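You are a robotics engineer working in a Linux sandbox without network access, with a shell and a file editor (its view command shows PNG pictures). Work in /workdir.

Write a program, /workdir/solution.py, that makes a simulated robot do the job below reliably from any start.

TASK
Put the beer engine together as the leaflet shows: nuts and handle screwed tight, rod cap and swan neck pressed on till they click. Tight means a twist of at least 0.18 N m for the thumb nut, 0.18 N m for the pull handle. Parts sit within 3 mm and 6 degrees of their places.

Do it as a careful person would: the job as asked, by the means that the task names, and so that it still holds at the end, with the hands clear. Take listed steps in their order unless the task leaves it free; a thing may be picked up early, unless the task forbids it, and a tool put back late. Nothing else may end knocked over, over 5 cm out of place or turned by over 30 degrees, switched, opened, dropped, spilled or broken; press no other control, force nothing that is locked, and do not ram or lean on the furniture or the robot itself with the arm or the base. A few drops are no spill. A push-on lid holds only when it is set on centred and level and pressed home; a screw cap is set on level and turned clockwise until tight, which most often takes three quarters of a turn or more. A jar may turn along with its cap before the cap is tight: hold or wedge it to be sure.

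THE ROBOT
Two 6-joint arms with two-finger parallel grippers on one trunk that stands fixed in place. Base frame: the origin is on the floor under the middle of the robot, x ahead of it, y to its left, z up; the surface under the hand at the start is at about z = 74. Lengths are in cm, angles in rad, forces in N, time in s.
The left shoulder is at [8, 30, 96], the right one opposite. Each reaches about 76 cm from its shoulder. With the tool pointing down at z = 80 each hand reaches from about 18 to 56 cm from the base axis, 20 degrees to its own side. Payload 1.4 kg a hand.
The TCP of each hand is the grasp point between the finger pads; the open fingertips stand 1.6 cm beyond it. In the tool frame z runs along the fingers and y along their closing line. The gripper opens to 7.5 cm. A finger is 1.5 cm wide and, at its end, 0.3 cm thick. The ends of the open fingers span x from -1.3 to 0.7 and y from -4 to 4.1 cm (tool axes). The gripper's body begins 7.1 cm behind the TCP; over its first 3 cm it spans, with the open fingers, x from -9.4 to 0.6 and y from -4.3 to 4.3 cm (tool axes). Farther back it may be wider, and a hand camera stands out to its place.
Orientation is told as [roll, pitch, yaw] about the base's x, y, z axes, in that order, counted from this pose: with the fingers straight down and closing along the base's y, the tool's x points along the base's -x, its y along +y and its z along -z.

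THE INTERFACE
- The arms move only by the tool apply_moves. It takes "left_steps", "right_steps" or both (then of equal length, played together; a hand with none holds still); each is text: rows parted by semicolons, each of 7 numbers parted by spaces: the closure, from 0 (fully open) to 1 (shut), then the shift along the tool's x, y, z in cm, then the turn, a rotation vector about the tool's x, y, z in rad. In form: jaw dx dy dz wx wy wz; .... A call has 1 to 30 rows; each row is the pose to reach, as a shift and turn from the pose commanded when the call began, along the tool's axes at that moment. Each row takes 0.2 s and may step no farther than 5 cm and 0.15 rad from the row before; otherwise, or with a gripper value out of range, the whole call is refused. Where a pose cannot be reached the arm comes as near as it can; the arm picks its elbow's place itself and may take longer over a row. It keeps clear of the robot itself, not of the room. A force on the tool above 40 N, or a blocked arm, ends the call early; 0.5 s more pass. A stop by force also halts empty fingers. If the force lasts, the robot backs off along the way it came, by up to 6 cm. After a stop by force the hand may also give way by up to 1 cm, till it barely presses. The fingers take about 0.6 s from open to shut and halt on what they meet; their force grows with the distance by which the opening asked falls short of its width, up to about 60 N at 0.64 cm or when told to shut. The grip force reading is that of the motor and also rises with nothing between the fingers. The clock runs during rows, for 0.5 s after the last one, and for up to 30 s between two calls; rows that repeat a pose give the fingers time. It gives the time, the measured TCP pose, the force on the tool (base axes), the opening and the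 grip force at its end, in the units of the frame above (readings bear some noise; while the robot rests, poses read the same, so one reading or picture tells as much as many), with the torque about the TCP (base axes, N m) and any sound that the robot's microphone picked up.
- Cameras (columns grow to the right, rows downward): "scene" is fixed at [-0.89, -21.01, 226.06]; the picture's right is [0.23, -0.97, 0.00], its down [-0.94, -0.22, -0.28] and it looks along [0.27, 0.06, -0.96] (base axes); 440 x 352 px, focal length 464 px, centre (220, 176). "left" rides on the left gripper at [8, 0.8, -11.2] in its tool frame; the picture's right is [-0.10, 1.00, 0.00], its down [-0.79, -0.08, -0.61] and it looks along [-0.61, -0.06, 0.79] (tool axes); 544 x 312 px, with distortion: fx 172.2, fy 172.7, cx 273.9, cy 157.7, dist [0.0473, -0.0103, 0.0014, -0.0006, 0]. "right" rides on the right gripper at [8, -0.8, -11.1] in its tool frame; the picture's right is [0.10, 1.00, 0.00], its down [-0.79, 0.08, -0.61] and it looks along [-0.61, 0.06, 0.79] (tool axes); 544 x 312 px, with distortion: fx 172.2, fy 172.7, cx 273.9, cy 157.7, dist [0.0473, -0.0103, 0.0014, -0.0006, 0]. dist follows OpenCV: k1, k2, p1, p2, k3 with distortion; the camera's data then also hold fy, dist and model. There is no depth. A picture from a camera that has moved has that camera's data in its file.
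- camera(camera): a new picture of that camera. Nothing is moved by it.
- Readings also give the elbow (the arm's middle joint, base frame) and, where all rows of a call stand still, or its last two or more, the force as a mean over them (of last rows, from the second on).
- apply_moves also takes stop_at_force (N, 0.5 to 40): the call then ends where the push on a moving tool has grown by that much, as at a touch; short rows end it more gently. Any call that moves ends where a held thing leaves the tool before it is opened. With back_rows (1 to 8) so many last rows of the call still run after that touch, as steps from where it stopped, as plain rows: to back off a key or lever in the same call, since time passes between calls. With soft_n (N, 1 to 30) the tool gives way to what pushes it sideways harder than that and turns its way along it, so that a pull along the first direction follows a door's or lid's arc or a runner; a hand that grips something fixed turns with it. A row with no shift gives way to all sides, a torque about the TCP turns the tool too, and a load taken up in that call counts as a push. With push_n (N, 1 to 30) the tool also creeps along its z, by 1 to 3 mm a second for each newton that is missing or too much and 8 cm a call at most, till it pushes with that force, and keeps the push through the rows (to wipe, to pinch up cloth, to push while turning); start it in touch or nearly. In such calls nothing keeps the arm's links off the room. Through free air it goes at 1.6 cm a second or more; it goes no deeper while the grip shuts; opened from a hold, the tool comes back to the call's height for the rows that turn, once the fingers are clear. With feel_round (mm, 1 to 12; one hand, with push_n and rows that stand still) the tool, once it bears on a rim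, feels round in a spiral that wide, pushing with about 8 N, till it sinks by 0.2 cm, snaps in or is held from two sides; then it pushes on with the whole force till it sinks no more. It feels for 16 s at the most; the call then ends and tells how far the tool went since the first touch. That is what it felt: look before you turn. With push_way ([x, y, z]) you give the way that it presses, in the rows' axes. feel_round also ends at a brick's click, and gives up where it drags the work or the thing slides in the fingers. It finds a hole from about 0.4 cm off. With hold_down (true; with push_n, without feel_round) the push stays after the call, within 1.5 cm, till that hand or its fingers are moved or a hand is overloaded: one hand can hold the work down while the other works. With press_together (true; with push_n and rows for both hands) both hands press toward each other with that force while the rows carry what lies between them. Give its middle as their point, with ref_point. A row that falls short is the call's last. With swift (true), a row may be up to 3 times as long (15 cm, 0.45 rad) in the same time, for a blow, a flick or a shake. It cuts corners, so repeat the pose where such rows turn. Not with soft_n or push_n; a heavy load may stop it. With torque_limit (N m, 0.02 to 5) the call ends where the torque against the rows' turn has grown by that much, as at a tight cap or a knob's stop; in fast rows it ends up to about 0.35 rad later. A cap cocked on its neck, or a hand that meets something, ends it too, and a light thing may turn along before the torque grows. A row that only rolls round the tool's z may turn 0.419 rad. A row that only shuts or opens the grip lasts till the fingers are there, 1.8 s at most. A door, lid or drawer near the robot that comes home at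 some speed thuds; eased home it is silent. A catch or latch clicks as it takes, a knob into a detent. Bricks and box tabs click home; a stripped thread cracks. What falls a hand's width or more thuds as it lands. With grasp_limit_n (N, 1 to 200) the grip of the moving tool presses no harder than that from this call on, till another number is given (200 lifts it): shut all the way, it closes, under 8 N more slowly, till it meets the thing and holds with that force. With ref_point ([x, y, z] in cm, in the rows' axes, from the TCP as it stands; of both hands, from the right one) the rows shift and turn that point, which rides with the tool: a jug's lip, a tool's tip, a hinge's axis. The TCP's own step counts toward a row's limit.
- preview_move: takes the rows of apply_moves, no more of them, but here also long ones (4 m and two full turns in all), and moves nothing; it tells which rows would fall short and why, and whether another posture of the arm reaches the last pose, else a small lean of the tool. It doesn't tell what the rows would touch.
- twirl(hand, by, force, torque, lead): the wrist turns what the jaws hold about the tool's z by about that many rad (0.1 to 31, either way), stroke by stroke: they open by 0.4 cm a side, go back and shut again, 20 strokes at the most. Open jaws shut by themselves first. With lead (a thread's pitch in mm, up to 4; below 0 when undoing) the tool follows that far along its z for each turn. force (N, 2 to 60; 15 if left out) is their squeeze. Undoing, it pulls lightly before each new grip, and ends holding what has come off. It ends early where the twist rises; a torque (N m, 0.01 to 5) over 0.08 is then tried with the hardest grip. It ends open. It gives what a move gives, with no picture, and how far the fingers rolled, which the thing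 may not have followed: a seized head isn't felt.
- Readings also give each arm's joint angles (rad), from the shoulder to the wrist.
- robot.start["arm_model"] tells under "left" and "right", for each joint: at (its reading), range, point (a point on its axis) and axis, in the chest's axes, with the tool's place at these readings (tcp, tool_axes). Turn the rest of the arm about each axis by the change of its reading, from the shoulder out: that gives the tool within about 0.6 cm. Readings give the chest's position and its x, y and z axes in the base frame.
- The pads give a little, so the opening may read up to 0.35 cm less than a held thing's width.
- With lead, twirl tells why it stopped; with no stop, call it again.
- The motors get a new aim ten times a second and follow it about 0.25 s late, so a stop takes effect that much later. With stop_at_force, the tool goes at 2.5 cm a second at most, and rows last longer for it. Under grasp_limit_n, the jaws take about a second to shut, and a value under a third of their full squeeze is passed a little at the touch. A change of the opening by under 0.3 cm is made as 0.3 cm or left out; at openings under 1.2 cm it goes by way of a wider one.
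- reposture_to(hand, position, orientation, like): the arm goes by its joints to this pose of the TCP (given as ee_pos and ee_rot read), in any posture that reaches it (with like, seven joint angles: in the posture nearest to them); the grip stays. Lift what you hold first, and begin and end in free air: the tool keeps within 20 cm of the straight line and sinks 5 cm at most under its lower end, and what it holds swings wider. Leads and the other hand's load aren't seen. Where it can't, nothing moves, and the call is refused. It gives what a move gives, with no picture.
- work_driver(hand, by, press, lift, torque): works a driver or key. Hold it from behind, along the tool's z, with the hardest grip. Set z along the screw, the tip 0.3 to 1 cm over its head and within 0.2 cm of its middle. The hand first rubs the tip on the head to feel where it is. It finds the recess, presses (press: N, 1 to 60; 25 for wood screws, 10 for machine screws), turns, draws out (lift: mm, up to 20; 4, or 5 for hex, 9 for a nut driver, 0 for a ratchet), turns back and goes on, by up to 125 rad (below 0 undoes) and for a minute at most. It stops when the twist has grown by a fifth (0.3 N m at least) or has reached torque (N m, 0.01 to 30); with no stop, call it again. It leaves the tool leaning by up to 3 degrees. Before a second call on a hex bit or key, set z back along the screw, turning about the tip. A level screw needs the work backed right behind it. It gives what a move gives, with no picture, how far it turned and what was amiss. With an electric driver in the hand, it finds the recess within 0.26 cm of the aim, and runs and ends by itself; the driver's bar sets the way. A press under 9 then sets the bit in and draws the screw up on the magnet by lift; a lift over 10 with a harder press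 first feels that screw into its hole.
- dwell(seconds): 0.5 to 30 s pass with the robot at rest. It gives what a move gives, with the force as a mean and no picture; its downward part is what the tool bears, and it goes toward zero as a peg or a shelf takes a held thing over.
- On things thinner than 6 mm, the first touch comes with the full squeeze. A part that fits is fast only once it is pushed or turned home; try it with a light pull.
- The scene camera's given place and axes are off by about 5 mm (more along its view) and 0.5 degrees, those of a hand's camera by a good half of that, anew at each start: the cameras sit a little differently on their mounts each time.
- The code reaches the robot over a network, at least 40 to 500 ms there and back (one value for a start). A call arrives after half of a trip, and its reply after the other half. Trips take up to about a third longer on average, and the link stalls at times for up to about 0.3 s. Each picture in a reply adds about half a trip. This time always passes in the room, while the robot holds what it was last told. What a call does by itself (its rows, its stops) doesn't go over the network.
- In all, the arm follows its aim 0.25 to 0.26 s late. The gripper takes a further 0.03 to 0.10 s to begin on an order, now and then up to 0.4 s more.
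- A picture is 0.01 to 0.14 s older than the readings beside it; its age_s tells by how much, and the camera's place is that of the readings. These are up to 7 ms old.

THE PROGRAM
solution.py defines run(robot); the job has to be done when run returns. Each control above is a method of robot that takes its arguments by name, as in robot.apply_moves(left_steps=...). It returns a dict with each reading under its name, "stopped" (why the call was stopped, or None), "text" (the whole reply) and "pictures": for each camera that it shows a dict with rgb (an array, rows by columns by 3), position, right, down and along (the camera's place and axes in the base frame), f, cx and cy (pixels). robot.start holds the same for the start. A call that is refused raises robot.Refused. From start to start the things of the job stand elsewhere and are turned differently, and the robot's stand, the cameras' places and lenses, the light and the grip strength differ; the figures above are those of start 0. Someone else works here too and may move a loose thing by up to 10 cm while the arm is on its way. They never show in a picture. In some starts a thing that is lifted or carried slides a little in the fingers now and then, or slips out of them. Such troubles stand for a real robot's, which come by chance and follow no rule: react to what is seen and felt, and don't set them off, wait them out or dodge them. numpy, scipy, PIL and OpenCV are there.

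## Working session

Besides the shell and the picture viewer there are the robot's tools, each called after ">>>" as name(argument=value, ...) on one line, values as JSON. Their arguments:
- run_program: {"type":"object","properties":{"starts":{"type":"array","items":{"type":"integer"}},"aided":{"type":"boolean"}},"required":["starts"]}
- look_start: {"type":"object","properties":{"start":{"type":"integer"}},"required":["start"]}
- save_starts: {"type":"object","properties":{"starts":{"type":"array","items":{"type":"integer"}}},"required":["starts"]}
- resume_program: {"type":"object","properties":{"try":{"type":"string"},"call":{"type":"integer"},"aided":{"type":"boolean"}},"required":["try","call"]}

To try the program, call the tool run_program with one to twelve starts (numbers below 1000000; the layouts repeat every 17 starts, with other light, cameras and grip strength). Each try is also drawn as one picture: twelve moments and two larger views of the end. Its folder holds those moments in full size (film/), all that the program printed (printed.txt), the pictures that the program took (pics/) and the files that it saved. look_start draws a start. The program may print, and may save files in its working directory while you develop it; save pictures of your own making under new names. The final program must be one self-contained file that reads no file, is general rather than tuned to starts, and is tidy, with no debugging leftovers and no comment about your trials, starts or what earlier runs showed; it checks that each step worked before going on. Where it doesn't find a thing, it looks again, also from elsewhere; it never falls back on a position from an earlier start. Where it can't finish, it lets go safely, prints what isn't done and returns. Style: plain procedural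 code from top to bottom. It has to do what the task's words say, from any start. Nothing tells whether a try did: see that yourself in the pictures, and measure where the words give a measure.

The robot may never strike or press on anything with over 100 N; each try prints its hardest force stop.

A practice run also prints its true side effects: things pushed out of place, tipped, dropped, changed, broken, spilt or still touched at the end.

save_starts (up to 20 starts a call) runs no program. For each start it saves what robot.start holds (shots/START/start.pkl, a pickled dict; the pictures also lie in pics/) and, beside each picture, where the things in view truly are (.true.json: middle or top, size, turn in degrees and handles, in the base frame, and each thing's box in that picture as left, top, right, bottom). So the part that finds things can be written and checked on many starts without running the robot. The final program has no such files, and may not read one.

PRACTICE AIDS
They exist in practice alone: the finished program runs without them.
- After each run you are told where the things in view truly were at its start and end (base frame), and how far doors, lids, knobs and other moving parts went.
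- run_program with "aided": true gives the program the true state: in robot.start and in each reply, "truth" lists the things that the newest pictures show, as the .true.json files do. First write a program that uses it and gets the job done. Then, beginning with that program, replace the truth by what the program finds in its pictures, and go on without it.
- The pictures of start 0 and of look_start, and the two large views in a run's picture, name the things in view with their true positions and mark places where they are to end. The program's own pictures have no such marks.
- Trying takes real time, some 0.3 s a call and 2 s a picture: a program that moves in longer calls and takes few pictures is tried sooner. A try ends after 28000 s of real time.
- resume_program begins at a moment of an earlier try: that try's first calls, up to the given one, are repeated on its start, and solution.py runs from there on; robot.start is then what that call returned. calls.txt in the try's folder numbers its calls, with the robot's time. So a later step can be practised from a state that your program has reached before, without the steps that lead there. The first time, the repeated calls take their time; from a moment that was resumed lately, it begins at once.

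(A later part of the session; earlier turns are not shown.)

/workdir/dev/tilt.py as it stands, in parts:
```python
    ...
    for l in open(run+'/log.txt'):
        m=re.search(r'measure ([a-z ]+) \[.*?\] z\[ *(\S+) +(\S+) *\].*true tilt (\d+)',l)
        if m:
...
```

>>> run_program(starts=[18,22,23,25,30,34,36,37,41,44,45,48], aided=true)

```text
start 18: the program ran to its end; ended at 1744 s after 1050 calls; force stops 0; side effects: none; picture: runs/052_start18/film.png
truly, at the start (base frame, cm): inlet poppet middle [40.1, 27.6, 75.3], turned 133.0 degrees; sealing ring middle [59.2, -11.2, 77.0], turned -117.0 degrees; pump cylinder middle [24.4, 30.1, 77.7], turned -57.0 degrees; piston middle [42.6, 40.8, 80.0], turned -73.0 degrees; cylinder head middle [36.4, 8.6, 75.3], turned -78.0 degrees; gland bush middle [21.0, 37.1, 75.1], turned -20.0 degrees; rocker arm middle [29.7, -11.5, 76.6], turned -163.0 degrees; pivot pin middle [54.5, -17.8, 76.8], turned -117.0 degrees; drip catcher middle [34.1, 37.4, 75.0], turned -83.0 degrees; pump clip middle [40.1, -29.4, 78.2], turned 64.0 degrees; thumb nut middle [35.3, 28.5, 74.8], turned -91.0 degrees; thumb nut middle [25.8, 22.9, 74.8], turned 50.0 degrees; rod cap middle [47.6, -1.3, 74.9], turned 45.0 degrees; swan neck middle [49.2, 53.4, 82.6], turned -96.0 degrees; pull handle middle [54.6, -24.6, 85.5], turned -117.0 degrees; peg board middle [56.2, -17.0, 75.7], turned -117.0 degrees
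truly, at the end (base frame, cm): cylinder head middle [52.0, 18.9, 85.0], turned -90.0 degrees; gland bush middle [52.1, 17.5, 85.5], turned 135.0 degrees; rocker arm middle [52.1, 12.8, 90.2], turned -91.0 degrees; pivot pin middle [51.2, 9.1, 88.8], turned -88.0 degrees; drip catcher middle [51.9, 28.8, 77.2], turned -90.0 degrees; pump clip middle [51.3, 9.1, 94.2], turned -92.0 degrees; thumb nut middle [56.3, 17.5, 86.2], turned 50.0 degrees; thumb nut middle [47.7, 17.5, 86.2], turned 71.0 degrees; rod cap middle [52.1, 17.5, 89.6], turned 17.0 degrees; swan neck middle [51.9, 25.1, 93.0], turned -89.0 degrees; pull handle middle [52.0, 9.1, 100.7], turned -46.0 degrees; parts block middle [45.6, 56.9, 75.0], turned -96.0 degrees
582 gland bush: the gland bush has turned in the hand
1048 done

start 22: the program ran to its end; ended at 2203 s after 1260 calls; force stops 0; side effects: none; picture: runs/052_start22/film.png
truly, at the start (base frame, cm): inlet poppet middle [34.6, 32.0, 75.3], turned -150.0 degrees; sealing ring middle [53.2, -22.8, 77.0], turned -83.0 degrees; pump cylinder middle [45.4, 48.0, 77.7], turned 94.0 degrees; piston middle [45.9, 37.2, 80.0], turned 25.0 degrees; cylinder head middle [33.9, -25.6, 75.3], turned -54.0 degrees; gland bush middle [52.0, 0.1, 75.1], turned -137.0 degrees; rocker arm middle [35.0, -41.5, 76.6], turned 103.0 degrees; pivot pin middle [53.1, -30.9, 76.8], turned -83.0 degrees; drip catcher middle [41.9, 9.8, 75.0], turned -145.0 degrees; pump clip middle [63.4, -49.1, 78.2], turned 178.0 degrees; thumb nut middle [50.3, 18.5, 74.8], turned 160.0 degrees; thumb nut middle [48.7, -5.1, 74.8], turned -178.0 degrees; rod cap middle [34.9, -2.0, 74.9], turned 148.0 degrees; swan neck middle [64.9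, 29.4, 82.6], turned -108.0 degrees; pull handle middle [57.0, -36.4, 85.5], turned -83.0 degrees; peg board middle [54.1, -29.3, 75.7], turned -83.0 degrees
truly, at the end (base frame, cm): sealing ring middle [62.0, -2.5, 76.4], turned -86.0 degrees; pump cylinder middle [62.0, -2.6, 80.4], turned 84.0 degrees; piston middle [62.1, -2.5, 83.8], turned -120.0 degrees; cylinder head middle [62.1, -1.1, 85.0], turned -90.0 degrees; gland bush middle [62.2, -2.5, 85.5], turned -135.0 degrees; rocker arm middle [62.1, -7.3, 90.2], turned -91.0 degrees; pivot pin middle [61.3, -11.1, 88.8], turned -90.0 degrees; drip catcher middle [61.9, 8.7, 77.2], turned 90.0 degrees; pump clip middle [61.3, -11.1, 94.2], turned -92.0 degrees; thumb nut middle [57.7, -2.5, 86.2], turned 67.0 degrees; thumb nut middle [66.3, -2.5, 86.2], turned -171.0 degrees; rod cap middle [62.2, -2.5, 89.6], turned 103.0 degrees; swan neck middle [62.0, 5.2, 93.0], turned -89.0 degrees; pull handle middle [62.0, -11.1, 100.7], turned -36.0 degrees; peg board middle [54.2, -29.3, 75.7], turned -82.0 degrees
983 swan neck: the swan neck does not find its way in
1258 done

start 23: the program ran to its end; ended at 1610 s after 982 calls; force stops 0; side effects: none; picture: runs/052_start23/film.png
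truly, at the start (base frame, cm): inlet poppet middle [65.1, 40.8, 75.3], turned 28.0 degrees; sealing ring middle [52.4, -19.3, 77.0], turned -55.0 degrees; pump cylinder middle [36.1, 49.0, 77.7], turned -24.0 degrees; piston middle [28.8, 26.4, 80.0], turned 87.0 degrees; cylinder head middle [32.9, -6.9, 75.3], turned 49.0 degrees; gland bush middle [67.7, 34.6, 75.1], turned 156.0 degrees; rocker arm middle [34.2, -34.6, 76.6], turned -40.0 degrees; pivot pin middle [56.0, -26.6, 76.8], turned -55.0 degrees; drip catcher middle [39.1, 21.5, 75.0], turned 24.0 degrees; pump clip middle [29.8, -21.8, 78.2], turned 9.0 degrees; thumb nut middle [48.0, 11.8, 74.8], turned 3.0 degrees; thumb nut middle [46.8, -4.0, 74.8], turned 9.0 degrees; rod cap middle [30.3, 35.9, 74.9], turned -85.0 degrees; swan neck middle [54.3, 39.1, 82.6], turned -92.0 degrees; pull handle middle [62.1, -29.6, 85.5], turned -55.0 degrees; peg board middle [56.2, -24.6, 75.7], turned -55.0 degrees
truly, at the end (base frame, cm): sealing ring middle [57.1, 7.5, 76.4], turned -68.0 degrees; pump cylinder middle [57.1, 7.4, 80.4], turned -23.0 degrees; piston middle [57.1, 7.4, 83.8], turned 155.0 degrees; cylinder head middle [57.0, 8.9, 85.0], turned -90.0 degrees; gland bush middle [57.1, 7.4, 85.5], turned 121.0 degrees; rocker arm middle [57.1, 2.7, 90.2], turned -91.0 degrees; pivot pin middle [56.3, -1.0, 88.8], turned -90.0 degrees; drip catcher middle [57.0, 18.7, 77.2], turned -90.0 degrees; pump clip middle [56.3, -1.0, 94.2], turned -92.0 degrees; thumb nut middle [52.7, 7.5, 86.2], turned -26.0 degrees; thumb nut middle [61.3, 7.5, 86.2], turned 85.0 degrees; rod cap middle [57.1, 7.4, 89.6], turned 124.0 degrees; swan neck middle [57.0, 15.2, 93.0], turned -89.0 degrees; pull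 handle middle [57.0, -1.0, 100.7], turned -6.0 degrees; parts block middle [50.4, 42.3, 75.0], turned -92.0 degrees
980 done

start 25: the program ran to its end; ended at 2115 s after 1371 calls; force stops 0; side effects: none; picture: runs/052_start25/film.png
truly, at the start (base frame, cm): inlet poppet middle [41.2, 31.5, 75.3], turned -63.0 degrees; sealing ring middle [69.8, -13.8, 77.0], turned -104.0 degrees; pump cylinder middle [39.3, 54.7, 77.7], turned -103.0 degrees; piston middle [37.8, 38.0, 80.0], turned -56.0 degrees; cylinder head middle [35.7, -5.7, 75.3], turned 20.0 degrees; gland bush middle [49.1, 27.3, 75.1], turned -81.0 degrees; rocker arm middle [49.6, -39.3, 76.6], turned 94.0 degrees; pivot pin middle [66.7, -21.3, 76.8], turned -104.0 degrees; drip catcher middle [45.6, 16.7, 75.0], turned -52.0 degrees; pump clip middle [49.6, -22.6, 78.2], turned -96.0 degrees; thumb nut middle [32.0, 7.4, 74.8], turned 165.0 degrees; thumb nut middle [34.5, 16.6, 74.8], turned 49.0 degrees; rod cap middle [30.8, 30.9, 74.9], turned -82.0 degrees; swan neck middle [67.0, 41.1, 82.6], turned -91.0 degrees; pull handle middle [68.3, -27.9, 85.5], turned -104.0 degrees; peg board middle [68.2, -20.1, 75.7], turned -104.0 degrees
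truly, at the end (base frame, cm): sealing ring middle [62.0, 7.5, 76.4], turned -112.0 degrees; pump cylinder middle [62.0, 7.4, 80.4], turned -85.0 degrees; piston middle [62.0, 7.4, 83.8], turned -144.0 degrees; cylinder head middle [62.0, 8.9, 85.0], turned -90.0 degrees; gland bush middle [62.0, 7.4, 85.5], turned -95.0 degrees; rocker arm middle [62.0, 2.7, 90.2], turned -91.0 degrees; pivot pin middle [61.2, -1.0, 88.8], turned -90.0 degrees; drip catcher middle [62.0, 18.7, 77.2], turned -91.0 degrees; pump clip middle [61.3, -1.1, 94.2], turned -91.0 degrees; thumb nut middle [57.7, 7.5, 86.2], turned -143.0 degrees; thumb nut middle [66.3, 7.5, 86.2], turned 171.0 degrees; rod cap middle [62.1, 7.5, 89.6], turned 160.0 degrees; swan neck middle [62.0, 15.2, 93.0], turned -90.0 degrees; pull handle middle [62.0, -1.1, 100.7], turned -52.0 degrees
168 pump cylinder: the pump cylinder is not where it was
210 pump cylinder: the pump cylinder is not where it was
983 drip catcher: the left arm stopped in row 7 (left hand): the held thin
1133 swan neck: the swan neck does not find its way in
1369 done

start 30: the program ran to its end; ended at 2166 s after 1138 calls; force stops 0; side effects: none; picture: runs/052_start30/film.png
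truly, at the start (base frame, cm): sealing ring middle [51.5, -13.4, 77.0], turned -94.0 degrees; pump cylinder middle [30.1, 38.7, 77.7], turned 24.0 degrees; piston middle [48.4, 18.7, 80.0], turned -87.0 degrees; cylinder head middle [32.7, -1.4, 75.3], turned 168.0 degrees; gland bush middle [51.7, 29.9, 75.1], turned 68.0 degrees; rocker arm middle [35.5, -15.7, 76.6], turned -31.0 degrees; pivot pin middle [49.7, -21.3, 76.8], turned -94.0 degrees; drip catcher middle [31.8, 12.6, 75.0], turned -59.0 degrees; pump clip middle [35.1, -26.7, 78.2], turned -48.0 degrees; thumb nut middle [39.8, 20.7, 74.8], turned 99.0 degrees; thumb nut middle [27.2, -25.7, 74.8], turned 150.0 degrees; rod cap middle [47.2, 25.3, 74.9], turned 132.0 degrees; swan neck middle [52.7, 42.2, 82.6], turned -91.0 degrees; pull handle middle [52.5, -27.5, 85.5], turned -94.0 degrees; peg board middle [51.0, -19.9, 75.7], turned -94.0 degrees; parts block middle [48.8, 45.4, 75.0], turned -91.0 degrees
truly, at the end (base frame, cm): sealing ring middle [57.0, 7.5, 76.4], turned -98.0 degrees; pump cylinder middle [57.1, 7.5, 80.4], turned -91.0 degrees; piston middle [57.1, 7.5, 83.8], turned -120.0 degrees; cylinder head middle [57.0, 9.0, 85.0], turned -90.0 degrees; gland bush middle [57.1, 7.5, 85.5], turned 70.0 degrees; rocker arm middle [57.1, 2.7, 90.2], turned -91.0 degrees; pivot pin middle [56.2, -1.1, 88.8], turned -90.0 degrees; drip catcher middle [57.0, 18.7, 77.2], turned 90.0 degrees; pump clip middle [56.3, -1.1, 94.2], turned -92.0 degrees; thumb nut middle [61.3, 7.5, 86.2], turned 75.0 degrees; thumb nut middle [52.7, 7.5, 86.2], turned 144.0 degrees; rod cap middle [57.1, 7.5, 89.6], turned 113.0 degrees; swan neck middle [57.0, 15.2, 93.0], turned -89.0 degrees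; pull handle middle [57.0, -1.1, 100.7], turned 18.0 degrees; parts block middle [48.4, 45.4, 75.0], turned -93.0 degrees; peg board middle [48.9, -21.0, 75.7], turned -104.0 degrees
146 pump cylinder: the left arm stopped in row 3 (left hand): the held thi
563 gland bush: the gland bush is not where it was
973 pull handle: the pull handle slipped out of the hand
1030 pull handle: the right arm cannot reach
1030 pull handle: the right arm cannot reach
1032 pull handle: no clear way for the right arm
1136 done

start 34: the program ran to its end; ended at 2212 s after 1100 calls; force stops 0; side effects: none; picture: runs/052_start34/film.png
truly, at the start (base frame, cm): inlet poppet middle [52.8, 7.1, 75.3], turned 36.0 degrees; sealing ring middle [60.5, -37.6, 77.0], turned -125.0 degrees; pump cylinder middle [66.9, 21.0, 77.7], turned -22.0 degrees; piston middle [32.1, 18.8, 80.0], turned -102.0 degrees; cylinder head middle [29.5, -37.7, 75.3], turned -100.0 degrees; gland bush middle [55.7, 41.4, 75.1], turned 25.0 degrees; rocker arm middle [29.8, -51.0, 76.6], turned -107.0 degrees; pivot pin middle [55.0, -43.5, 76.8], turned -125.0 degrees; drip catcher middle [31.3, -2.8, 75.0], turned 122.0 degrees; pump clip middle [38.4, -53.3, 78.2], turned 77.0 degrees; thumb nut middle [40.7, 1.4, 74.8], turned -141.0 degrees; thumb nut middle [45.9, -5.9, 74.8], turned 58.0 degrees; rod cap middle [25.0, -20.3, 74.9], turned -51.0 degrees; swan neck middle [52.5, 17.8, 82.6], turned -96.0 degrees; pull handle middle [54.2, -50.3, 85.5], turned -125.0 degrees; parts block middle [48.8, 21.3, 75.0], turned -96.0 degrees
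truly, at the end (base frame, cm): sealing ring middle [57.0, -12.5, 76.4], turned 137.0 degrees; pump cylinder middle [57.1, -12.5, 80.5], turned 3.0 degrees; piston middle [57.1, -12.5, 83.8], turned -122.0 degrees; cylinder head middle [57.0, -11.1, 85.0], turned -90.0 degrees; gland bush middle [57.1, -12.6, 85.5], turned -5.0 degrees; rocker arm middle [57.1, -17.2, 90.2], turned -91.0 degrees; pivot pin middle [56.3, -20.9, 88.8], turned -90.0 degrees; drip catcher middle [57.0, -1.2, 77.2], turned 90.0 degrees; pump clip middle [56.3, -20.9, 94.2], turned -92.0 degrees; thumb nut middle [52.7, -12.5, 86.2], turned 97.0 degrees; thumb nut middle [61.3, -12.5, 86.2], turned 131.0 degrees; rod cap middle [57.1, -12.5, 89.6], turned -87.0 degrees; swan neck middle [57.1, -4.8, 93.1], turned -91.0 degrees; pull handle middle [57.0, -20.9, 100.7], turned -73.0 degrees; parts block middle [48.7, 21.3, 75.0], turned -96.0 degrees; peg board middle [56.9, -43.0, 75.7], turned -125.0 degrees
313 thumb nut: the right arm stopped in row 3 (right hand): the held thing
1098 done

start 36: the program ran to its end; ended at 2312 s after 1500 calls; force stops 0; side effects: none; picture: runs/052_start36/film.png
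truly, at the start (base frame, cm): inlet poppet middle [35.3, 35.7, 75.3], turned -104.0 degrees; sealing ring middle [46.5, -4.2, 77.0], turned -91.0 degrees; pump cylinder middle [57.1, 50.0, 77.7], turned 124.0 degrees; piston middle [28.1, 18.6, 80.0], turned -89.0 degrees; cylinder head middle [28.9, 8.2, 75.3], turned -66.0 degrees; gland bush middle [24.4, 63.4, 75.1], turned 73.0 degrees; rocker arm middle [59.0, -29.2, 76.6], turned 9.0 degrees; pivot pin middle [45.1, -12.1, 76.8], turned -91.0 degrees; drip catcher middle [24.1, 28.5, 75.0], turned -86.0 degrees; pump clip middle [39.8, -29.3, 78.2], turned -47.0 degrees; thumb nut middle [57.7, 1.7, 74.8], turned -66.0 degrees; thumb nut middle [39.7, 22.7, 74.8], turned 19.0 degrees; rod cap middle [30.6, 28.7, 74.9], turned -167.0 degrees; swan neck middle [45.5, 46.6, 82.6], turned -88.0 degrees; pull handle middle [48.2, -18.2, 85.5], turned -91.0 degrees; peg board middle [46.4, -10.7, 75.7], turned -91.0 degrees
truly, at the end (base frame, cm): cylinder head middle [52.0, 19.0, 85.0], turned -90.0 degrees; rocker arm middle [52.0, 12.7, 90.2], turned -91.0 degrees; drip catcher middle [52.1, 28.7, 77.2], turned 90.0 degrees; pump clip middle [51.3, 8.9, 94.2], turned -92.0 degrees; thumb nut middle [47.7, 17.5, 86.2], turned -104.0 degrees; thumb nut middle [56.3, 17.5, 86.2], turned 12.0 degrees; rod cap middle [52.1, 17.5, 89.6], turned 119.0 degrees; swan neck middle [51.9, 25.2, 93.0], turned -88.0 degrees; pull handle middle [52.0, 8.9, 100.7], turned -52.0 degrees; parts block middle [41.3, 49.6, 75.0], turned -88.0 degrees
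607 rocker arm: the right arm stopped in row 5 (right hand): the held thin
658 rocker arm: the right arm stopped in row 3 (right hand): the held thin
765 rod cap: the left arm stopped in row 10 (left hand): the held thing le
969 rod cap: the rod cap does not find its way in
1120 rod cap: the rod cap does not find its way in
1176 pivot pin: the right arm stopped in row 3 (right hand): the held thing
1498 done

start 37: the program ran to its end; ended at 1849 s after 1085 calls; force stops 0; side effects: none; picture: runs/052_start37/film.png
truly, at the start (base frame, cm): inlet poppet middle [66.4, 46.5, 75.3], turned 8.0 degrees; sealing ring middle [52.7, -18.8, 77.0], turned -66.0 degrees; pump cylinder middle [34.0, 31.7, 77.7], turned 52.0 degrees; piston middle [45.1, 13.5, 80.0], turned 145.0 degrees; cylinder head middle [37.6, -9.8, 75.3], turned 20.0 degrees; gland bush middle [43.7, 21.8, 75.1], turned 47.0 degrees; rocker arm middle [30.9, -25.8, 76.6], turned -76.0 degrees; pivot pin middle [54.8, -26.6, 76.8], turned -66.0 degrees; drip catcher middle [35.7, 48.8, 75.0], turned 172.0 degrees; pump clip middle [39.8, -35.5, 78.2], turned -48.0 degrees; thumb nut middle [46.7, 6.0, 74.8], turned 71.0 degrees; thumb nut middle [51.5, -1.8, 74.8], turned 35.0 degrees; rod cap middle [31.2, 10.2, 74.9], turned 39.0 degrees; swan neck middle [57.2, 35.9, 82.6], turned -90.0 degrees; pull handle middle [60.2, -30.9, 85.5], turned -66.0 degrees; parts block middle [53.2, 38.9, 75.0], turned -90.0 degrees
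truly, at the end (base frame, cm): sealing ring middle [62.0, 7.5, 76.4], turned -67.0 degrees; pump cylinder middle [62.0, 7.4, 80.4], turned 106.0 degrees; piston middle [62.1, 7.5, 83.8], turned 129.0 degrees; cylinder head middle [62.1, 9.0, 85.0], turned -91.0 degrees; gland bush middle [62.1, 7.5, 85.5], turned 109.0 degrees; rocker arm middle [62.1, 2.8, 90.2], turned -91.0 degrees; pivot pin middle [61.0, -1.0, 88.8], turned -86.0 degrees; drip catcher middle [62.0, 18.7, 77.2], turned 89.0 degrees; pump clip middle [61.3, -1.0, 94.2], turned -91.0 degrees; thumb nut middle [57.7, 7.5, 86.2], turned 55.0 degrees; thumb nut middle [66.3, 7.5, 86.2], turned 130.0 degrees; rod cap middle [62.1, 7.5, 89.6], turned 81.0 degrees; swan neck middle [62.1, 15.2, 93.0], turned -89.0 degrees; pull handle middle [62.0, -1.0, 100.7], turned -26.0 degrees; parts block middle [52.8, 39.0, 75.0], turned -92.0 degrees; peg board middle [55.4, -24.8, 75.7], turned -66.0 degrees
1056 pull handle: the right arm stopped in row 21 (right hand): the held th
1083 done

start 41: the program ran to its end; ended at 1872 s after 1064 calls; force stops 0; side effects: none; picture: runs/052_start41/film.png
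truly, at the start (base frame, cm): inlet poppet middle [37.8, 40.2, 75.3], turned -104.0 degrees; sealing ring middle [48.2, -24.5, 77.0], turned -95.0 degrees; pump cylinder middle [35.3, 23.3, 77.7], turned 136.0 degrees; piston middle [45.3, 15.7, 80.0], turned -88.0 degrees; cylinder head middle [32.5, -9.8, 75.3], turned 156.0 degrees; gland bush middle [44.4, 48.8, 75.1], turned 139.0 degrees; rocker arm middle [65.4, -22.9, 76.6], turned -81.0 degrees; pivot pin middle [46.3, -32.3, 76.8], turned -95.0 degrees; drip catcher middle [29.1, 9.4, 75.0], turned -64.0 degrees; pump clip middle [34.9, -53.5, 78.2], turned 164.0 degrees; thumb nut middle [46.4, 3.2, 74.8], turned -93.0 degrees; thumb nut middle [28.3, -24.7, 74.8], turned -75.0 degrees; rod cap middle [42.2, -1.5, 74.9], turned -59.0 degrees; swan neck middle [55.0, 29.9, 82.6], turned -92.0 degrees; pull handle middle [49.0, -38.6, 85.5], turned -95.0 degrees; parts block middle [51.1, 33.1, 75.0], turned -92.0 degrees
truly, at the end (base frame, cm): sealing ring middle [57.0, -2.5, 76.4], turned -92.0 degrees; pump cylinder middle [57.0, -2.5, 80.4], turned -174.0 degrees; piston middle [57.1, -2.6, 83.8], turned -105.0 degrees; cylinder head middle [57.0, -1.1, 85.0], turned -90.0 degrees; gland bush middle [57.1, -2.6, 85.5], turned 45.0 degrees; rocker arm middle [57.1, -7.2, 90.2], turned -91.0 degrees; pivot pin middle [56.3, -11.0, 88.8], turned -89.0 degrees; drip catcher middle [56.9, 8.7, 77.2], turned -90.0 degrees; pump clip middle [56.3, -11.0, 94.2], turned -91.0 degrees; thumb nut middle [61.3, -2.5, 86.2], turned -105.0 degrees; thumb nut middle [52.7, -2.5, 86.2], turned -126.0 degrees; rod cap middle [57.1, -2.6, 89.6], turned -75.0 degrees; swan neck middle [57.0, 5.2, 93.0], turned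 -91.0 degrees; pull handle middle [57.0, -11.0, 100.7], turned -67.0 degrees; peg board middle [47.7, -31.0, 75.7], turned -94.0 degrees; parts block middle [51.1, 33.1, 75.0], turned -92.0 degrees
142 pump cylinder: the pump cylinder is not where it was
828 drip catcher: the drip catcher has turned in the hand
1062 done

start 44: the program ran to its end; ended at 2380 s after 1191 calls; force stops 1, the hardest at 48 N; side effects: none; picture: runs/052_start44/film.png
truly, at the start (base frame, cm): inlet poppet middle [32.8, 37.0, 75.3], turned -163.0 degrees; sealing ring middle [50.1, -18.8, 77.0], turned -89.0 degrees; pump cylinder middle [50.3, 55.2, 77.7], turned 121.0 degrees; piston middle [29.2, 50.8, 80.0], turned -133.0 degrees; cylinder head middle [40.0, -0.2, 75.3], turned 104.0 degrees; gland bush middle [40.7, 20.2, 75.1], turned -178.0 degrees; rocker arm middle [76.8, -21.1, 76.6], turned 105.0 degrees; pivot pin middle [49.0, -26.8, 76.8], turned -89.0 degrees; drip catcher middle [29.0, 20.1, 75.0], turned 92.0 degrees; pump clip middle [31.0, -40.0, 78.2], turned -123.0 degrees; thumb nut middle [31.8, -17.5, 74.8], turned 23.0 degrees; thumb nut middle [44.9, -9.8, 74.8], turned 87.0 degrees; rod cap middle [32.7, -22.9, 74.9], turned 39.0 degrees; swan neck middle [49.9, 32.0, 82.6], turned -106.0 degrees; pull handle middle [52.3, -32.8, 85.5], turned -89.0 degrees; parts block middle [46.9, 36.0, 75.0], turned -106.0 degrees
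truly, at the end (base frame, cm): sealing ring middle [57.0, 2.4, 76.4], turned -90.0 degrees; pump cylinder middle [57.0, 2.4, 80.4], turned 52.0 degrees; piston middle [57.1, 2.4, 83.8], turned 94.0 degrees; cylinder head middle [57.0, 4.0, 85.0], turned -91.0 degrees; gland bush middle [57.1, 2.4, 85.5], turned -178.0 degrees; rocker arm middle [57.1, -2.3, 90.2], turned -91.0 degrees; pivot pin middle [56.3, -6.0, 88.8], turned -90.0 degrees; drip catcher middle [57.0, 13.7, 77.2], turned 90.0 degrees; pump clip middle [56.3, -6.0, 94.2], turned -91.0 degrees; thumb nut middle [52.7, 2.5, 86.2], turned 78.0 degrees; thumb nut middle [61.3, 2.5, 86.2], turned 172.0 degrees; rod cap middle [57.1, 2.4, 89.6], turned 121.0 degrees; swan neck middle [57.1, 10.2, 93.0], turned -91.0 degrees; pull handle middle [57.0, -6.0, 100.7], turned -74.0 degrees; parts block middle [46.6, 36.1, 75.0], turned -108.0 degrees; peg board middle [50.2, -25.3, 75.7], turned -89.0 degrees
961 pump clip: the pump clip is not where it was
1007 pump clip: the right arm stopped in row 5 (right hand): the force on t
1189 done

start 45: the program ran to its end; ended at 1800 s after 1087 calls; force stops 0; side effects: none; picture: runs/052_start45/film.png
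truly, at the start (base frame, cm): inlet poppet middle [47.4, 39.9, 75.2], turned 163.0 degrees; sealing ring middle [49.6, -36.9, 77.0], turned -89.0 degrees; pump cylinder middle [35.6, 37.9, 77.7], turned -57.0 degrees; piston middle [45.1, 7.2, 80.0], turned 28.0 degrees; cylinder head middle [34.4, -29.7, 75.3], turned -85.0 degrees; gland bush middle [25.3, 3.8, 75.1], turned 131.0 degrees; rocker arm middle [30.2, -44.6, 76.6], turned -140.0 degrees; pivot pin middle [48.5, -44.9, 76.8], turned -89.0 degrees; drip catcher middle [34.1, -2.0, 75.0], turned -122.0 degrees; pump clip middle [75.8, -43.3, 78.2], turned -34.0 degrees; thumb nut middle [36.1, 15.5, 74.8], turned 95.0 degrees; thumb nut middle [27.2, -11.1, 74.8], turned -122.0 degrees; rod cap middle [36.4, 7.9, 74.9], turned -144.0 degrees; swan neck middle [53.0, 22.7, 82.6], turned -95.0 degrees; pull handle middle [51.8, -50.9, 85.5], turned -89.0 degrees; parts block middle [49.3, 26.1, 75.0], turned -95.0 degrees
truly, at the end (base frame, cm): sealing ring middle [57.1, -12.5, 76.4], turned -65.0 degrees; pump cylinder middle [57.0, -12.5, 80.4], turned -38.0 degrees; piston middle [57.1, -12.5, 83.8], turned 45.0 degrees; cylinder head middle [57.0, -11.1, 85.0], turned -90.0 degrees; gland bush middle [57.1, -12.5, 85.5], turned 45.0 degrees; rocker arm middle [57.1, -17.1, 90.2], turned -91.0 degrees; pivot pin middle [56.2, -20.9, 88.8], turned -90.0 degrees; drip catcher middle [56.9, -1.2, 77.2], turned -90.0 degrees; pump clip middle [56.3, -20.9, 94.2], turned -92.0 degrees; thumb nut middle [52.7, -12.5, 86.2], turned 30.0 degrees; thumb nut middle [61.3, -12.5, 86.2], turned 168.0 degrees; rod cap middle [57.1, -12.5, 89.6], turned -162.0 degrees; swan neck middle [56.7, -4.9, 93.0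], turned -85.0 degrees; pull handle middle [57.0, -20.9, 100.7], turned -43.0 degrees; peg board middle [49.7, -43.4, 75.7], turned -89.0 degrees; parts block middle [49.2, 26.2, 75.0], turned -95.0 degrees
908 pump clip: the right arm stopped in row 5 (right hand): the held thing
1085 done

start 48: the program ran to its end; ended at 2713 s after 1406 calls; force stops 1, the hardest at 46 N; side effects: none; picture: runs/052_start48/film.png
truly, at the start (base frame, cm): inlet poppet middle [39.7, 56.8, 75.3], turned -155.0 degrees; sealing ring middle [55.0, -15.0, 77.0], turned -90.0 degrees; pump cylinder middle [41.0, 24.8, 77.7], turned -67.0 degrees; piston middle [50.3, 8.4, 80.0], turned -162.0 degrees; cylinder head middle [37.0, -16.3, 75.3], turned -76.0 degrees; gland bush middle [38.2, 44.9, 75.1], turned 177.0 degrees; rocker arm middle [37.8, -32.7, 76.6], turned 179.0 degrees; pivot pin middle [53.8, -23.0, 76.8], turned -90.0 degrees; drip catcher middle [35.9, 35.5, 75.0], turned -127.0 degrees; pump clip middle [75.4, -33.7, 78.2], turned -42.0 degrees; thumb nut middle [35.0, 15.2, 74.8], turned -8.0 degrees; thumb nut middle [42.6, 14.9, 74.8], turned 56.0 degrees; rod cap middle [33.7, 7.3, 74.9], turned -64.0 degrees; swan neck middle [69.8, 43.5, 82.6], turned -78.0 degrees; pull handle middle [57.0, -29.0, 85.5], turned -90.0 degrees
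truly, at the end (base frame, cm): sealing ring middle [62.0, 7.5, 76.4], turned -90.0 degrees; pump cylinder middle [62.0, 7.5, 80.4], turned -59.0 degrees; piston middle [62.0, 7.5, 83.8], turned -142.0 degrees; cylinder head middle [62.1, 8.9, 85.0], turned -90.0 degrees; gland bush middle [62.0, 7.5, 85.5], turned 84.0 degrees; rocker arm middle [62.1, 2.7, 90.2], turned -91.0 degrees; pivot pin middle [61.3, -1.0, 88.8], turned -91.0 degrees; drip catcher middle [62.0, 18.7, 77.2], turned 90.0 degrees; pump clip middle [61.3, -1.1, 94.2], turned -91.0 degrees; thumb nut middle [57.7, 7.5, 86.2], turned -81.0 degrees; thumb nut middle [66.3, 7.5, 86.2], turned 62.0 degrees; rod cap middle [62.1, 7.5, 89.6], turned 22.0 degrees; swan neck middle [62.0, 15.1, 93.0], turned -88.0 degrees; pull handle middle [62.0, -1.0, 100.7], turned -54.0 degrees
147 pump cylinder: the left arm stopped in row 5 (left hand): the held thi
389 thumb nut: the left arm stopped in row 2 (left hand): the held thing l
785 rocker arm: the right arm stopped in row 9 (right hand): the held thin
992 drip catcher: the drip catcher is not where it was
1355 pull handle: the pull handle is not on its seat
1380 pull handle: the pull handle is not on its seat
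1404 done
```

```bash
cd /workdir
python3 dev/lg.py 52 0 9999 | grep -E "^==|CHECK (pivot|swan|pull)|SEATED (pivot|swan)|PLAN (swan|pivot)" | cut -c1-140 | grep -v "CHECK pull"
```

```text
== 052_start18
745 PLAN pivot pin right score .39 final True width 1.64 tilt 71 az 47 G [.82 . 6.62]
783 SEATED pivot pin .0 [8.49 2.39 14.71] z[-.1 -57.3] yaw-.0
788 CHECK pivot pin [8.51 2.31 14.73] z[-.6 -57.3] yaw-.6 sc [.46 .41] e-t [.18 .51 -.05] tt 90 z [87.6, 89.9]
824 PLAN swan neck left score .63 final True width .88 tilt 55 az 30 G [.5 -.87 9.08]
859 SEATED swan neck -.11 [-4.73 .33 10.65] z[.1 -1.1] yaw0.4
870 CHECK swan neck [-4.61 .08 10.7] z[-.1 -.8] yaw-.1 sc [.45 .24] e-t [.1 .81 -.05] tt 0 z [84.8, 101.3]
== 052_start22
793 PLAN pivot pin right score .39 final True width 1.64 tilt 79 az 49 G [.82 . 6.62]
839 SEATED pivot pin .09 [8.4 2.3 14.88] z[.9 -57.3] yaw0.9
844 CHECK pivot pin [8.54 2.21 14.73] z[. -57.3] yaw0.0 sc [.37 .32] e-t [.12 .08 -.07] tt 90 z [87.7, 89.8]
882 PLAN swan neck left score .57 final True width .88 tilt 80 az 30 G [.36 -.63 8.42]
998 PLAN swan neck left score .08 final True width .88 tilt 90 az -0 G [-. -1.15 5.9]
1039 SEATED swan neck .37 [-4.72 -.02 11.13] z[1.1 -.2] yaw0.6
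1046 CHECK swan neck [-4.49 -.17 10.69] z[-.6 1.2] yaw-.2 sc [.34 .31] e-t [.26 .23 -.1] tt 0 z [84.8, 101.3]
== 052_start23
698 PLAN pivot pin right score .39 final True width 1.64 tilt 67 az 46 G [.82 . 6.62]
768 SEATED pivot pin .01 [8.44 2.38 14.73] z[.7 -57.3] yaw0.9
773 CHECK pivot pin [8.55 2.37 14.74] z[.3 -57.3] yaw0.3 sc [.29 .47] e-t [.15 .11 -.08] tt 90 z [87.6, 89.9]
815 PLAN swan neck left score .73 final True width .88 tilt 55 az 30 G [.5 -.87 9.08]
846 SEATED swan neck .13 [-4.82 .23 10.89] z[.2 -1.2] yaw0.2
855 CHECK swan neck [-4.64 -.03 10.81] z[-.3 -.5] yaw-.2 sc [.43 .27] e-t [-. .27 .04] tt 0 z [84.8, 101.3]
== 052_start25
926 PLAN pivot pin right score .30 final True width 1.64 tilt 79 az 49 G [.82 . 6.62]
966 SEATED pivot pin .04 [8.4 2.35 14.74] z[.5 -57.3] yaw0.7
971 CHECK pivot pin [8.55 2.14 14.73] z[.1 -57.3] yaw0.1 sc [.37 .34] e-t [.63 -.55 -.07] tt 90 z [87.7, 89.8]
1061 PLAN swan neck left score .65 final True width .88 tilt 60 az 30 G [.52 -.91 6.49]
1149 PLAN swan neck left score .07 final True width .88 tilt 65 az -0 G [-. -1.08 6.4]
1197 SEATED swan neck .01 [-4.6 -.06 10.77] z[-.2 1.9] yaw-1.3
1205 CHECK swan neck [-4.57 .01 10.76] z[-.3 -.1] yaw-.0 sc [.46 .41] e-t [.54 -.36 -.01] tt 0 z [84.8, 101.3]
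== 052_start30
753 PLAN pivot pin right score .40 final True width 1.64 tilt 75 az 48 G [.82 . 6.62]
822 SEATED pivot pin .13 [8.5 2.26 14.76] z[.8 -57.3] yaw1.0
827 CHECK pivot pin [8.53 2.3 14.76] z[-.2 -57.3] yaw-.2 sc [.3 .32] e-t [.21 -.18 -.03] tt 90 z [87.6, 89.9]
874 PLAN swan neck left score .73 final True width .88 tilt 55 az 30 G [.5 -.87 9.08]
904 SEATED swan neck -.06 [-4.79 .3 10.7] z[.8 -1.5] yaw0.3
914 CHECK swan neck [-4.65 .09 10.67] z[-.2 -.8] yaw0.4 sc [.49 .23] e-t [.12 .01 -.1] tt 0 z [84.8, 101.3]
== 052_start34
855 PLAN pivot pin right score .39 final True width 1.64 tilt 64 az 44 G [.82 . 6.62]
891 SEATED pivot pin .07 [8.38 2.32 14.71] z[1. -57.3] yaw1.2
896 CHECK pivot pin [8.53 2.32 14.75] z[-.3 -57.3] yaw-.3 sc [.2 .44] e-t [-.04 -.19 -.06] tt 90 z [87.6, 89.9]
938 PLAN swan neck right score .46 final True width .88 tilt 55 az 30 G [.5 -.87 9.08]
972 SEATED swan neck .05 [-4.73 .07 10.81] z[.5 -.4] yaw0.1
980 CHECK swan neck [-4.68 .04 10.77] z[-. -.5] yaw-.0 sc [.46 .46] e-t [-.23 .01 -.08] tt 0 z [84.8, 101.3]
== 052_start36
1167 PLAN pivot pin right score .40 final True width 1.64 tilt 75 az 48 G [.82 . 6.62]
1217 PLAN pivot pin right score .11 final False width 1.64 tilt 0 az 120 G [1.15 . 5.5]
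1232 PLAN pivot pin right score .67 final True width 1.64 tilt 85 az 90 G [-1.15 . 5.7]
1271 SEATED pivot pin .08 [8.63 2.31 14.8] z[-3.3 -57.2] yaw176.7
1276 CHECK pivot pin [8.56 2.31 14.75] z[-.1 -57.3] yaw-.1 sc [.37 .36] e-t [-.18 .45 -.05] tt 90 z [87.7, 89.8]
1314 PLAN swan neck left score .65 final True width .88 tilt 55 az 30 G [.5 -.87 9.08]
1346 SEATED swan neck -.03 [-4.78 .24 10.73] z[.7 -2.] yaw0.5
1357 CHECK swan neck [-4.7 -.02 10.72] z[-.1 -.7] yaw0.3 sc [.43 .25] e-t [-.13 .72 -.04] tt 0 z [84.8, 101.3]
== 052_start37
779 PLAN pivot pin right score .30 final True width 1.64 tilt 56 az 53 G [.95 . 6.46]
815 SEATED pivot pin -.02 [8.38 2.41 14.62] z[.5 -57.3] yaw1.2
820 CHECK pivot pin [8.57 2.16 14.68] z[.3 -57.3] yaw0.3 sc [.34 .43] e-t [-.26 -1.14 -.15] tt 92 z [87.5, 90.1]
860 PLAN swan neck left score .67 final True width .88 tilt 60 az 30 G [.52 -.91 6.49]
906 SEATED swan neck .03 [-4.81 .62 10.79] z[.4 -1.3] yaw0.0
915 CHECK swan neck [-4.61 -.03 10.81] z[.1 .2] yaw-.4 sc [.49 .2] e-t [-.19 -1.03 .06] tt 0 z [84.8, 101.3]
== 052_start41
739 PLAN pivot pin right score .39 final True width 1.64 tilt 75 az 48 G [.82 . 6.62]
776 SEATED pivot pin .03 [8.29 2.36 14.77] z[1.2 -57.3] yaw1.2
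781 CHECK pivot pin [8.55 2.39 14.74] z[. -57.3] yaw0.0 sc [.49 .41] e-t [.31 -.47 -.05] tt 90 z [87.6, 89.9]
857 PLAN swan neck left score .68 final True width .88 tilt 65 az 30 G [.36 -.62 6.11]
902 SEATED swan neck .06 [-4.51 -.15 10.82] z[-.5 1.1] yaw-1.0
912 CHECK swan neck [-4.62 -.03 10.75] z[. -.] yaw-.7 sc [.45 .32] e-t [.22 -.28 -.] tt 0 z [84.8, 101.3]
== 052_start44
816 PLAN pivot pin right score .39 final True width 1.64 tilt 75 az 48 G [.82 . 6.62]
854 SEATED pivot pin .03 [8.39 2.36 14.71] z[.8 -57.3] yaw0.9
859 CHECK pivot pin [8.53 2.2 14.75] z[-.3 -57.3] yaw-.3 sc [.42 .37] e-t [.32 -.58 -.04] tt 90 z [87.6, 89.9]
899 PLAN swan neck left score .73 final True width .88 tilt 60 az 30 G [.52 -.91 6.49]
949 SEATED swan neck -.04 [-4.89 .66 10.72] z[-.2 -.7] yaw-.2
956 CHECK swan neck [-4.58 -.07 10.7] z[-.1 .3] yaw-1.1 sc [.48 .02] e-t [.51 -.45 -.06] tt 0 z [84.8, 101.3]
== 052_start45
721 PLAN pivot pin right score .40 final True width 1.64 tilt 64 az 44 G [.82 . 6.62]
760 SEATED pivot pin .04 [8.45 2.35 14.73] z[.5 -57.3] yaw1.3
765 CHECK pivot pin [8.54 2.41 14.73] z[-.2 -57.3] yaw-.2 sc [.27 .43] e-t [-.01 -.18 -.08] tt 90 z [87.6, 89.9]
835 PLAN swan neck right score .43 final True width .88 tilt 60 az 30 G [.52 -.91 6.49]
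872 SEATED swan neck .05 [-4.8 .29 10.81] z[.7 -1.] yaw0.5
880 CHECK swan neck [-4.76 .21 10.83] z[1.6 -1.6] yaw1.7 sc [.25 .31] e-t [.14 -.02 .16] tt 0 z [84.8, 101.3]
== 052_start48
914 PLAN pivot pin right score .39 final True width 1.64 tilt 82 az 50 G [.82 . 6.62]
981 SEATED pivot pin .07 [8.4 2.32 14.84] z[.5 -57.3] yaw0.5
986 CHECK pivot pin [8.54 2.32 14.73] z[-.1 -57.3] yaw-.1 sc [.21 .3] e-t [-.07 -.05 -.08] tt 90 z [87.7, 89.8]
1072 PLAN swan neck left score .66 final True width .88 tilt 60 az 30 G [.52 -.91 6.49]
1161 SEATED swan neck .28 [-4.84 .46 11.04] z[.7 -1.5] yaw0.6
1178 CHECK swan neck [-4.59 .07 10.83] z[-. -.4] yaw0.1 sc [.35 .31] e-t [-.13 .18 .07] tt 0 z [84.8, 101.3]
```

```bash
cd /workdir && python3 dev/lg.py 52:37 779 822 all | cut -c1-150; python3 dev/lg.py 52:45 835 882 all | cut -c1-150; grep -a "measure swan\|CHECK swan" runs/052_start45/log.txt | sed 's/.*true tilt/tt/; s/| sup.*//' 
```

```text
== 052_start37
779 CHECK rod cap [.02 . 14.63] z[-. .] yaw0.0 sc [.38 .13] e-t [-.27 -1.08 -.12] tt 0 z [88.7, 90.5]
779 STEP 10 pivot pin (369, 174)
779 PLAN pivot pin right score .30 final True width 1.64 tilt 56 az 53 G [.95 . 6.46]
780  . r 7 at [36.02 -12.18 13.65] F [-3 0 0] w 3.0 
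781 sight .43 [81] stand [.01 -.04 .05] e-t [-.77 -.9 .05] tt 90 z [76.0, 77.6]
782  . r 3 at [36.01 -12.3 6.77] F [-1 0 1] w 3.0 
783 sight .39 [74] stand [-.05 -.09 .2] e-t [-.75 -.88 .05] tt 90 z [76.0, 77.6]
784  . r 4 at [35.36 -10.9 4.3] F [-3 0 1] w 3.0 
785 sight .31 [75] stand [-.03 -.11 .21] e-t [-.75 -.87 .05] tt 90 z [76.0, 77.6]
786  . r 3 at [35.14 -10.58 3.85] F [-3 -1 1] w 3.0 
787  . r 1 {'grasp_limit_n': 40} at [35.22 -10.56 3.8] F [-3 0 1] w 1.67 
788  . r 3 at [35.16 -10.64 6.14] F [0 1 -3] w 1.67 
789 load .30 [47] e-t [-.66 -.82 .05] tt 90 z [78.3, 79.8]
790  . r 11 at [9.42 -10.14 15.16] F [-3 -1 0] w 1.67 
791  . l 7 at [-24.4 4.57 21.39] F [7 1 1] w 7.48 
792 load .49 [47] e-t [-.13 -.94 -.14] tt 90 z [87.3, 89.8]
794 INHAND pivot pin [.2 -.01 -.02] [. 1. .1]
794 m [8.8 -3.94 14.51] z[.2 -57.3] yaw-.1 sc [.47 .47 .41 .51] e-t [-.37 -1.11 -.11] tt 90 z [87.3, 89.8] 
795  . r 6 at [9.24 -8.73 15.12] F [-3 0 0] w 1.67 
797 m [8.35 -2.56 14.53] z[.2 -57.3] yaw-.0 sc [.47 .39 .4 .44] e-t [-.38 -1.18 -.08] tt 90 z [87.4, 89.8] 
798  . r 5 at [9.37 -8.75 15.32] F [-4 -1 0] w 1.67 
800 m [8.62 -2.43 14.75] z[-.1 -57.3] yaw-.4 sc [.48 .41 .41 .42] e-t [-.35 -1.13 -.07] tt 90 z [87.6, 90.0] 
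801  . r 4 at [9.28 -8.27 15.38] F [-4 0 0] w 1.67 
802  . r 4 at [9.3 -7.48 15.38] F [-3 -1 -1] w 1.67 
804 m [8.66 -1.23 14.8] z[-.9 -57.3] yaw-1.2 sc [.48 .34 .4 .34] e-t [-.36 -1.23 -.02] tt 89 z [87.6, 90.0] 
805  . r 4 at [9.32 -6.85 15.5] F [-4 0 0] w 1.67 
806  . r 6 at [9.26 -6.09 15.41] F [-5 -1 -1] w 1.67 
807  . r 5 at [9.3 -5.36 15.46] F [-3 -1 0] w 1.67 
808  . r 5 at [9.27 -4.57 15.44] F [-3 -1 0] w 1.67 
809  . r 5 at [9.21 -3.91 15.44] F [-5 -1 0] w 1.67 
810  . r 2 at [9.17 -3.88 15.41] F [-7 -3 2] w 1.67 
811  . r 1 at [9.2 -3.86 15.37] F [-6 -3 1] w 1.67 
812  . r 1 at [9.22 -3.86 15.33] F [-16 -3 0] w 1.67 
813  . r 1 at [9.23 -3.89 15.3] F [-14 -3 -2] w 1.67 
815 m [8.38 2.41 14.62] z[.5 -57.3] yaw1.2 sc [.5 .39 .38 .23] e-t [-.21 -1.17 -.13] tt 90 z [87.6, 90.0] 
815 SEATED pivot pin -.02 [8.38 2.41 14.62] z[.5 -57.3] yaw1.2
816  . r 2 at [9.27 -4.11 15.44] F [6 1 -2] w 1.67 
817  . r 1 at [9.24 -4.04 15.43] F [4 1 1] w 2.38 
818  . r 4 at [11.4 -5.78 17.34] F [4 1 -1] w 2.38 
820 CHECK pivot pin [8.57 2.16 14.68] z[.3 -57.3] yaw0.3 sc [.34 .43] e-t [-.26 -1.14 -.15] tt 92 z [87.5, 90.1]
820 STEP 11 drip catcher (453, 182)
820 PLAN drip catcher left score .40 final True width 5.6 tilt 42 az -73 G [1.4 . 2.31]
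821  . l 11 at [-41.77 -27.22 11.81] F [-1 -1 0] w 6.98 
822 sight .66 [67] stand [.94 -.35 .09] e-t [-.1 -.54 -.16] tt 0 z [74.0, 76.0]
== 052_start45
835 CHECK drip catcher [-11.32 -.01 2.12] z[-. -.2] yaw0.1 sc [.3 .48] e-t [.05 -.14 -.1] tt 0 z [76.2, 78.2]
835 STEP 12 swan neck (519, 206)
835 PLAN swan neck right score .43 final True width .88 tilt 60 az 30 G [.52 -.91 6.49]
836  . l 29 at [-51.6 -31.21 31.9] F [2 0 1] w 6.35 
837  . r 12 at [-30.83 -8.14 15.8] F [0 0 2] w 2.32 
838 sight .50 [218] stand [-.13 -.03 -.32] e-t [.01 .3 -.1] tt 3 z [74.2, 91.1]
839  . r 4 at [-30.77 -8.1 8.6] F [-2 -2 1] w 2.32 
840 sight .35 [159] stand [-.11 -.12 -.32] e-t [. .34 -.1] tt 3 z [74.2, 91.1]
841  . r 4 at [-31.95 -5.85 7.37] F [-4 -5 0] w 2.32 
842 sight .14 [118] stand [-.11 -.12 -.32] e-t [-. .34 -.1] tt 3 z [74.2, 91.1]
843  . r 3 at [-32.2 -5.42 6.87] F [-5 -6 1] w 2.32 
844  . r 1 at [-32.07 -5.42 6.74] F [1 2 0] w 2.32 
845  . r 1 {'grasp_limit_n': 55} at [-31.85 -5.39 6.5] F [2 4 0] w .91 
846  . r 4 at [-31.88 -5.53 10.48] F [1 -1 -2] w .91 
847 load .38 [100] e-t [-.38 -.1 .38] tt 3 z [78.0, 95.0]
848  . r 12 at [-3.97 -.93 19.69] F [-4 -2 -2] w .91 
849  . l 18 at [-12.14 -12.05 19.55] F [0 0 2] w 7.49 
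850 load .31 [100] e-t [-.21 -.12 .31] tt 9 z [86.8, 104.2]
852 INHAND swan neck [-.37 -.03 -.87] [.5 -7.1 1.]
852 m [-4.08 -.55 13.56] z[-1.1 1.2] yaw-.8 sc [.39 .33 .39 .35 .19 .27] e-t [-.48 -.31 .24] tt 9 z [86.8, 104.2] | sup [-.01 . 9.76] z[-. -.] yaw0.2
853  . r 5 at [-4.15 -.84 18.47] F [-2 0 0] w .91 
855 m [-4.6 -.26 12.41] z[-.1 .5] yaw-.0 sc [.39 .35 .43 .34 .18 .28] e-t [-.43 -.33 .25] tt 8 z [85.8, 103.1] | sup [.01 .02 9.78] z[-.1 .] yaw0.1
856  . r 5 at [-4.16 -.58 18.67] F [-1 0 0] w .91 
858 m [-4.58 -.07 12.64] z[-.1 .4] yaw-.2 sc [.4 .35 .4 .35 .17 .26] e-t [-.43 -.35 .18] tt 8 z [86.1, 103.3] | sup [.01 .01 9.77] z[-.1 -.] yaw0.1
859  . r 4 at [-4.2 -.56 18.25] F [0 0 0] w .91 
860  . r 4 at [-4.37 -.34 17.99] F [2 1 1] w .91 
861  . r 1 at [-4.45 -.35 17.79] F [6 3 0] w .91 
862  . r 1 at [-4.49 -.35 17.72] F [3 2 0] w .91 
863  . r 1 at [-4.51 -.36 17.69] F [8 3 0] w .91 
864  . r 1 at [-4.49 -.33 17.63] F [1 1 2] w .91 
866 m [-4.8 .39 11.35] z[-.9 1.] yaw-3.6 sc [.38 .27 .45 .34 .29 .28] e-t [.19 -.23 .15] tt 6 z [84.9, 102.0] | sup [.05 .06 9.79] z[-.1 -.] yaw0.2
867  . r 4 at [-4.22 -.53 17.23] F [3 4 2] w .91 
868  . r 3 at [-4.2 -.54 17.] F [1 1 8] w .91 
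869  . r 1 at [-4.29 -.58 17.01] F [0 0 6] w .91 
870  . r 1 at [-4.2 -.59 16.98] F [2 0 10] w .91 
872 m [-4.8 .29 10.81] z[.7 -1.] yaw0.5 sc [.39 .22 .57 .35 .33 .3] e-t [.18 -.15 .09] tt 2 z [84.6, 101.4] | sup [.07 .07 9.81] z[-.1 -.2] yaw0.1
872 SEATED swan neck .05 [-4.8 .29 10.81] z[.7 -1.] yaw0.5
873  . r 2 at [-4.32 -.69 16.81] F [-4 -2 16] w .91 heard: snap
875 m [-4.76 .17 10.75] z[1.3 -1.1] yaw1.0 sc [.4 .2 .57 .35 .36 .32] e-t [.11 -.07 .07] tt 1 z [84.6, 101.3] | sup [.06 .07 9.79] z[-.1 -.2] yaw0.2
876  . r 2 at [-4.31 -.79 16.73] F [-2 -3 3] w .91 
877  . r 1 at [-4.32 -.82 16.75] F [0 -1 0] w 1.71 
878  . r 4 at [-3.19 -3.07 19.08] F [4 2 -1] w 1.71 
880 CHECK swan neck [-4.76 .21 10.83] z[1.6 -1.6] yaw1.7 sc [.25 .31] e-t [.14 -.02 .16] tt 0 z [84.8, 101.3]
880 STEP 13 pump clip (519, 212)
880 PLAN pump clip right score .32 final False width .34 tilt 55 az -60 G [-3.2 -3.02 5.28]
881  . r 11 at [29.3 12.71 14.46] F [-6 0 -1] w 1.71 
882 sight .53 [225] stand [.04 .17 .08] e-t [.09 -.44 .04] tt 0 z [74.0, 82.4]
tt 9 yaw -89.0 (est -91) z [86.8, 104.2] 
tt 8 yaw -88.0 (est -90) z [85.8, 103.1] 
tt 8 yaw -88.0 (est -90) z [86.1, 103.3] 
tt 6 yaw -88.0 (est -94) z [84.9, 102.0] 
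tt 2 yaw -85.0 (est -90) z [84.6, 101.4] 
tt 1 yaw -85.0 (est -89) z [84.6, 101.3] 
tt 0 yaw -85.0 (est -88) z [84.8, 101.3]
```

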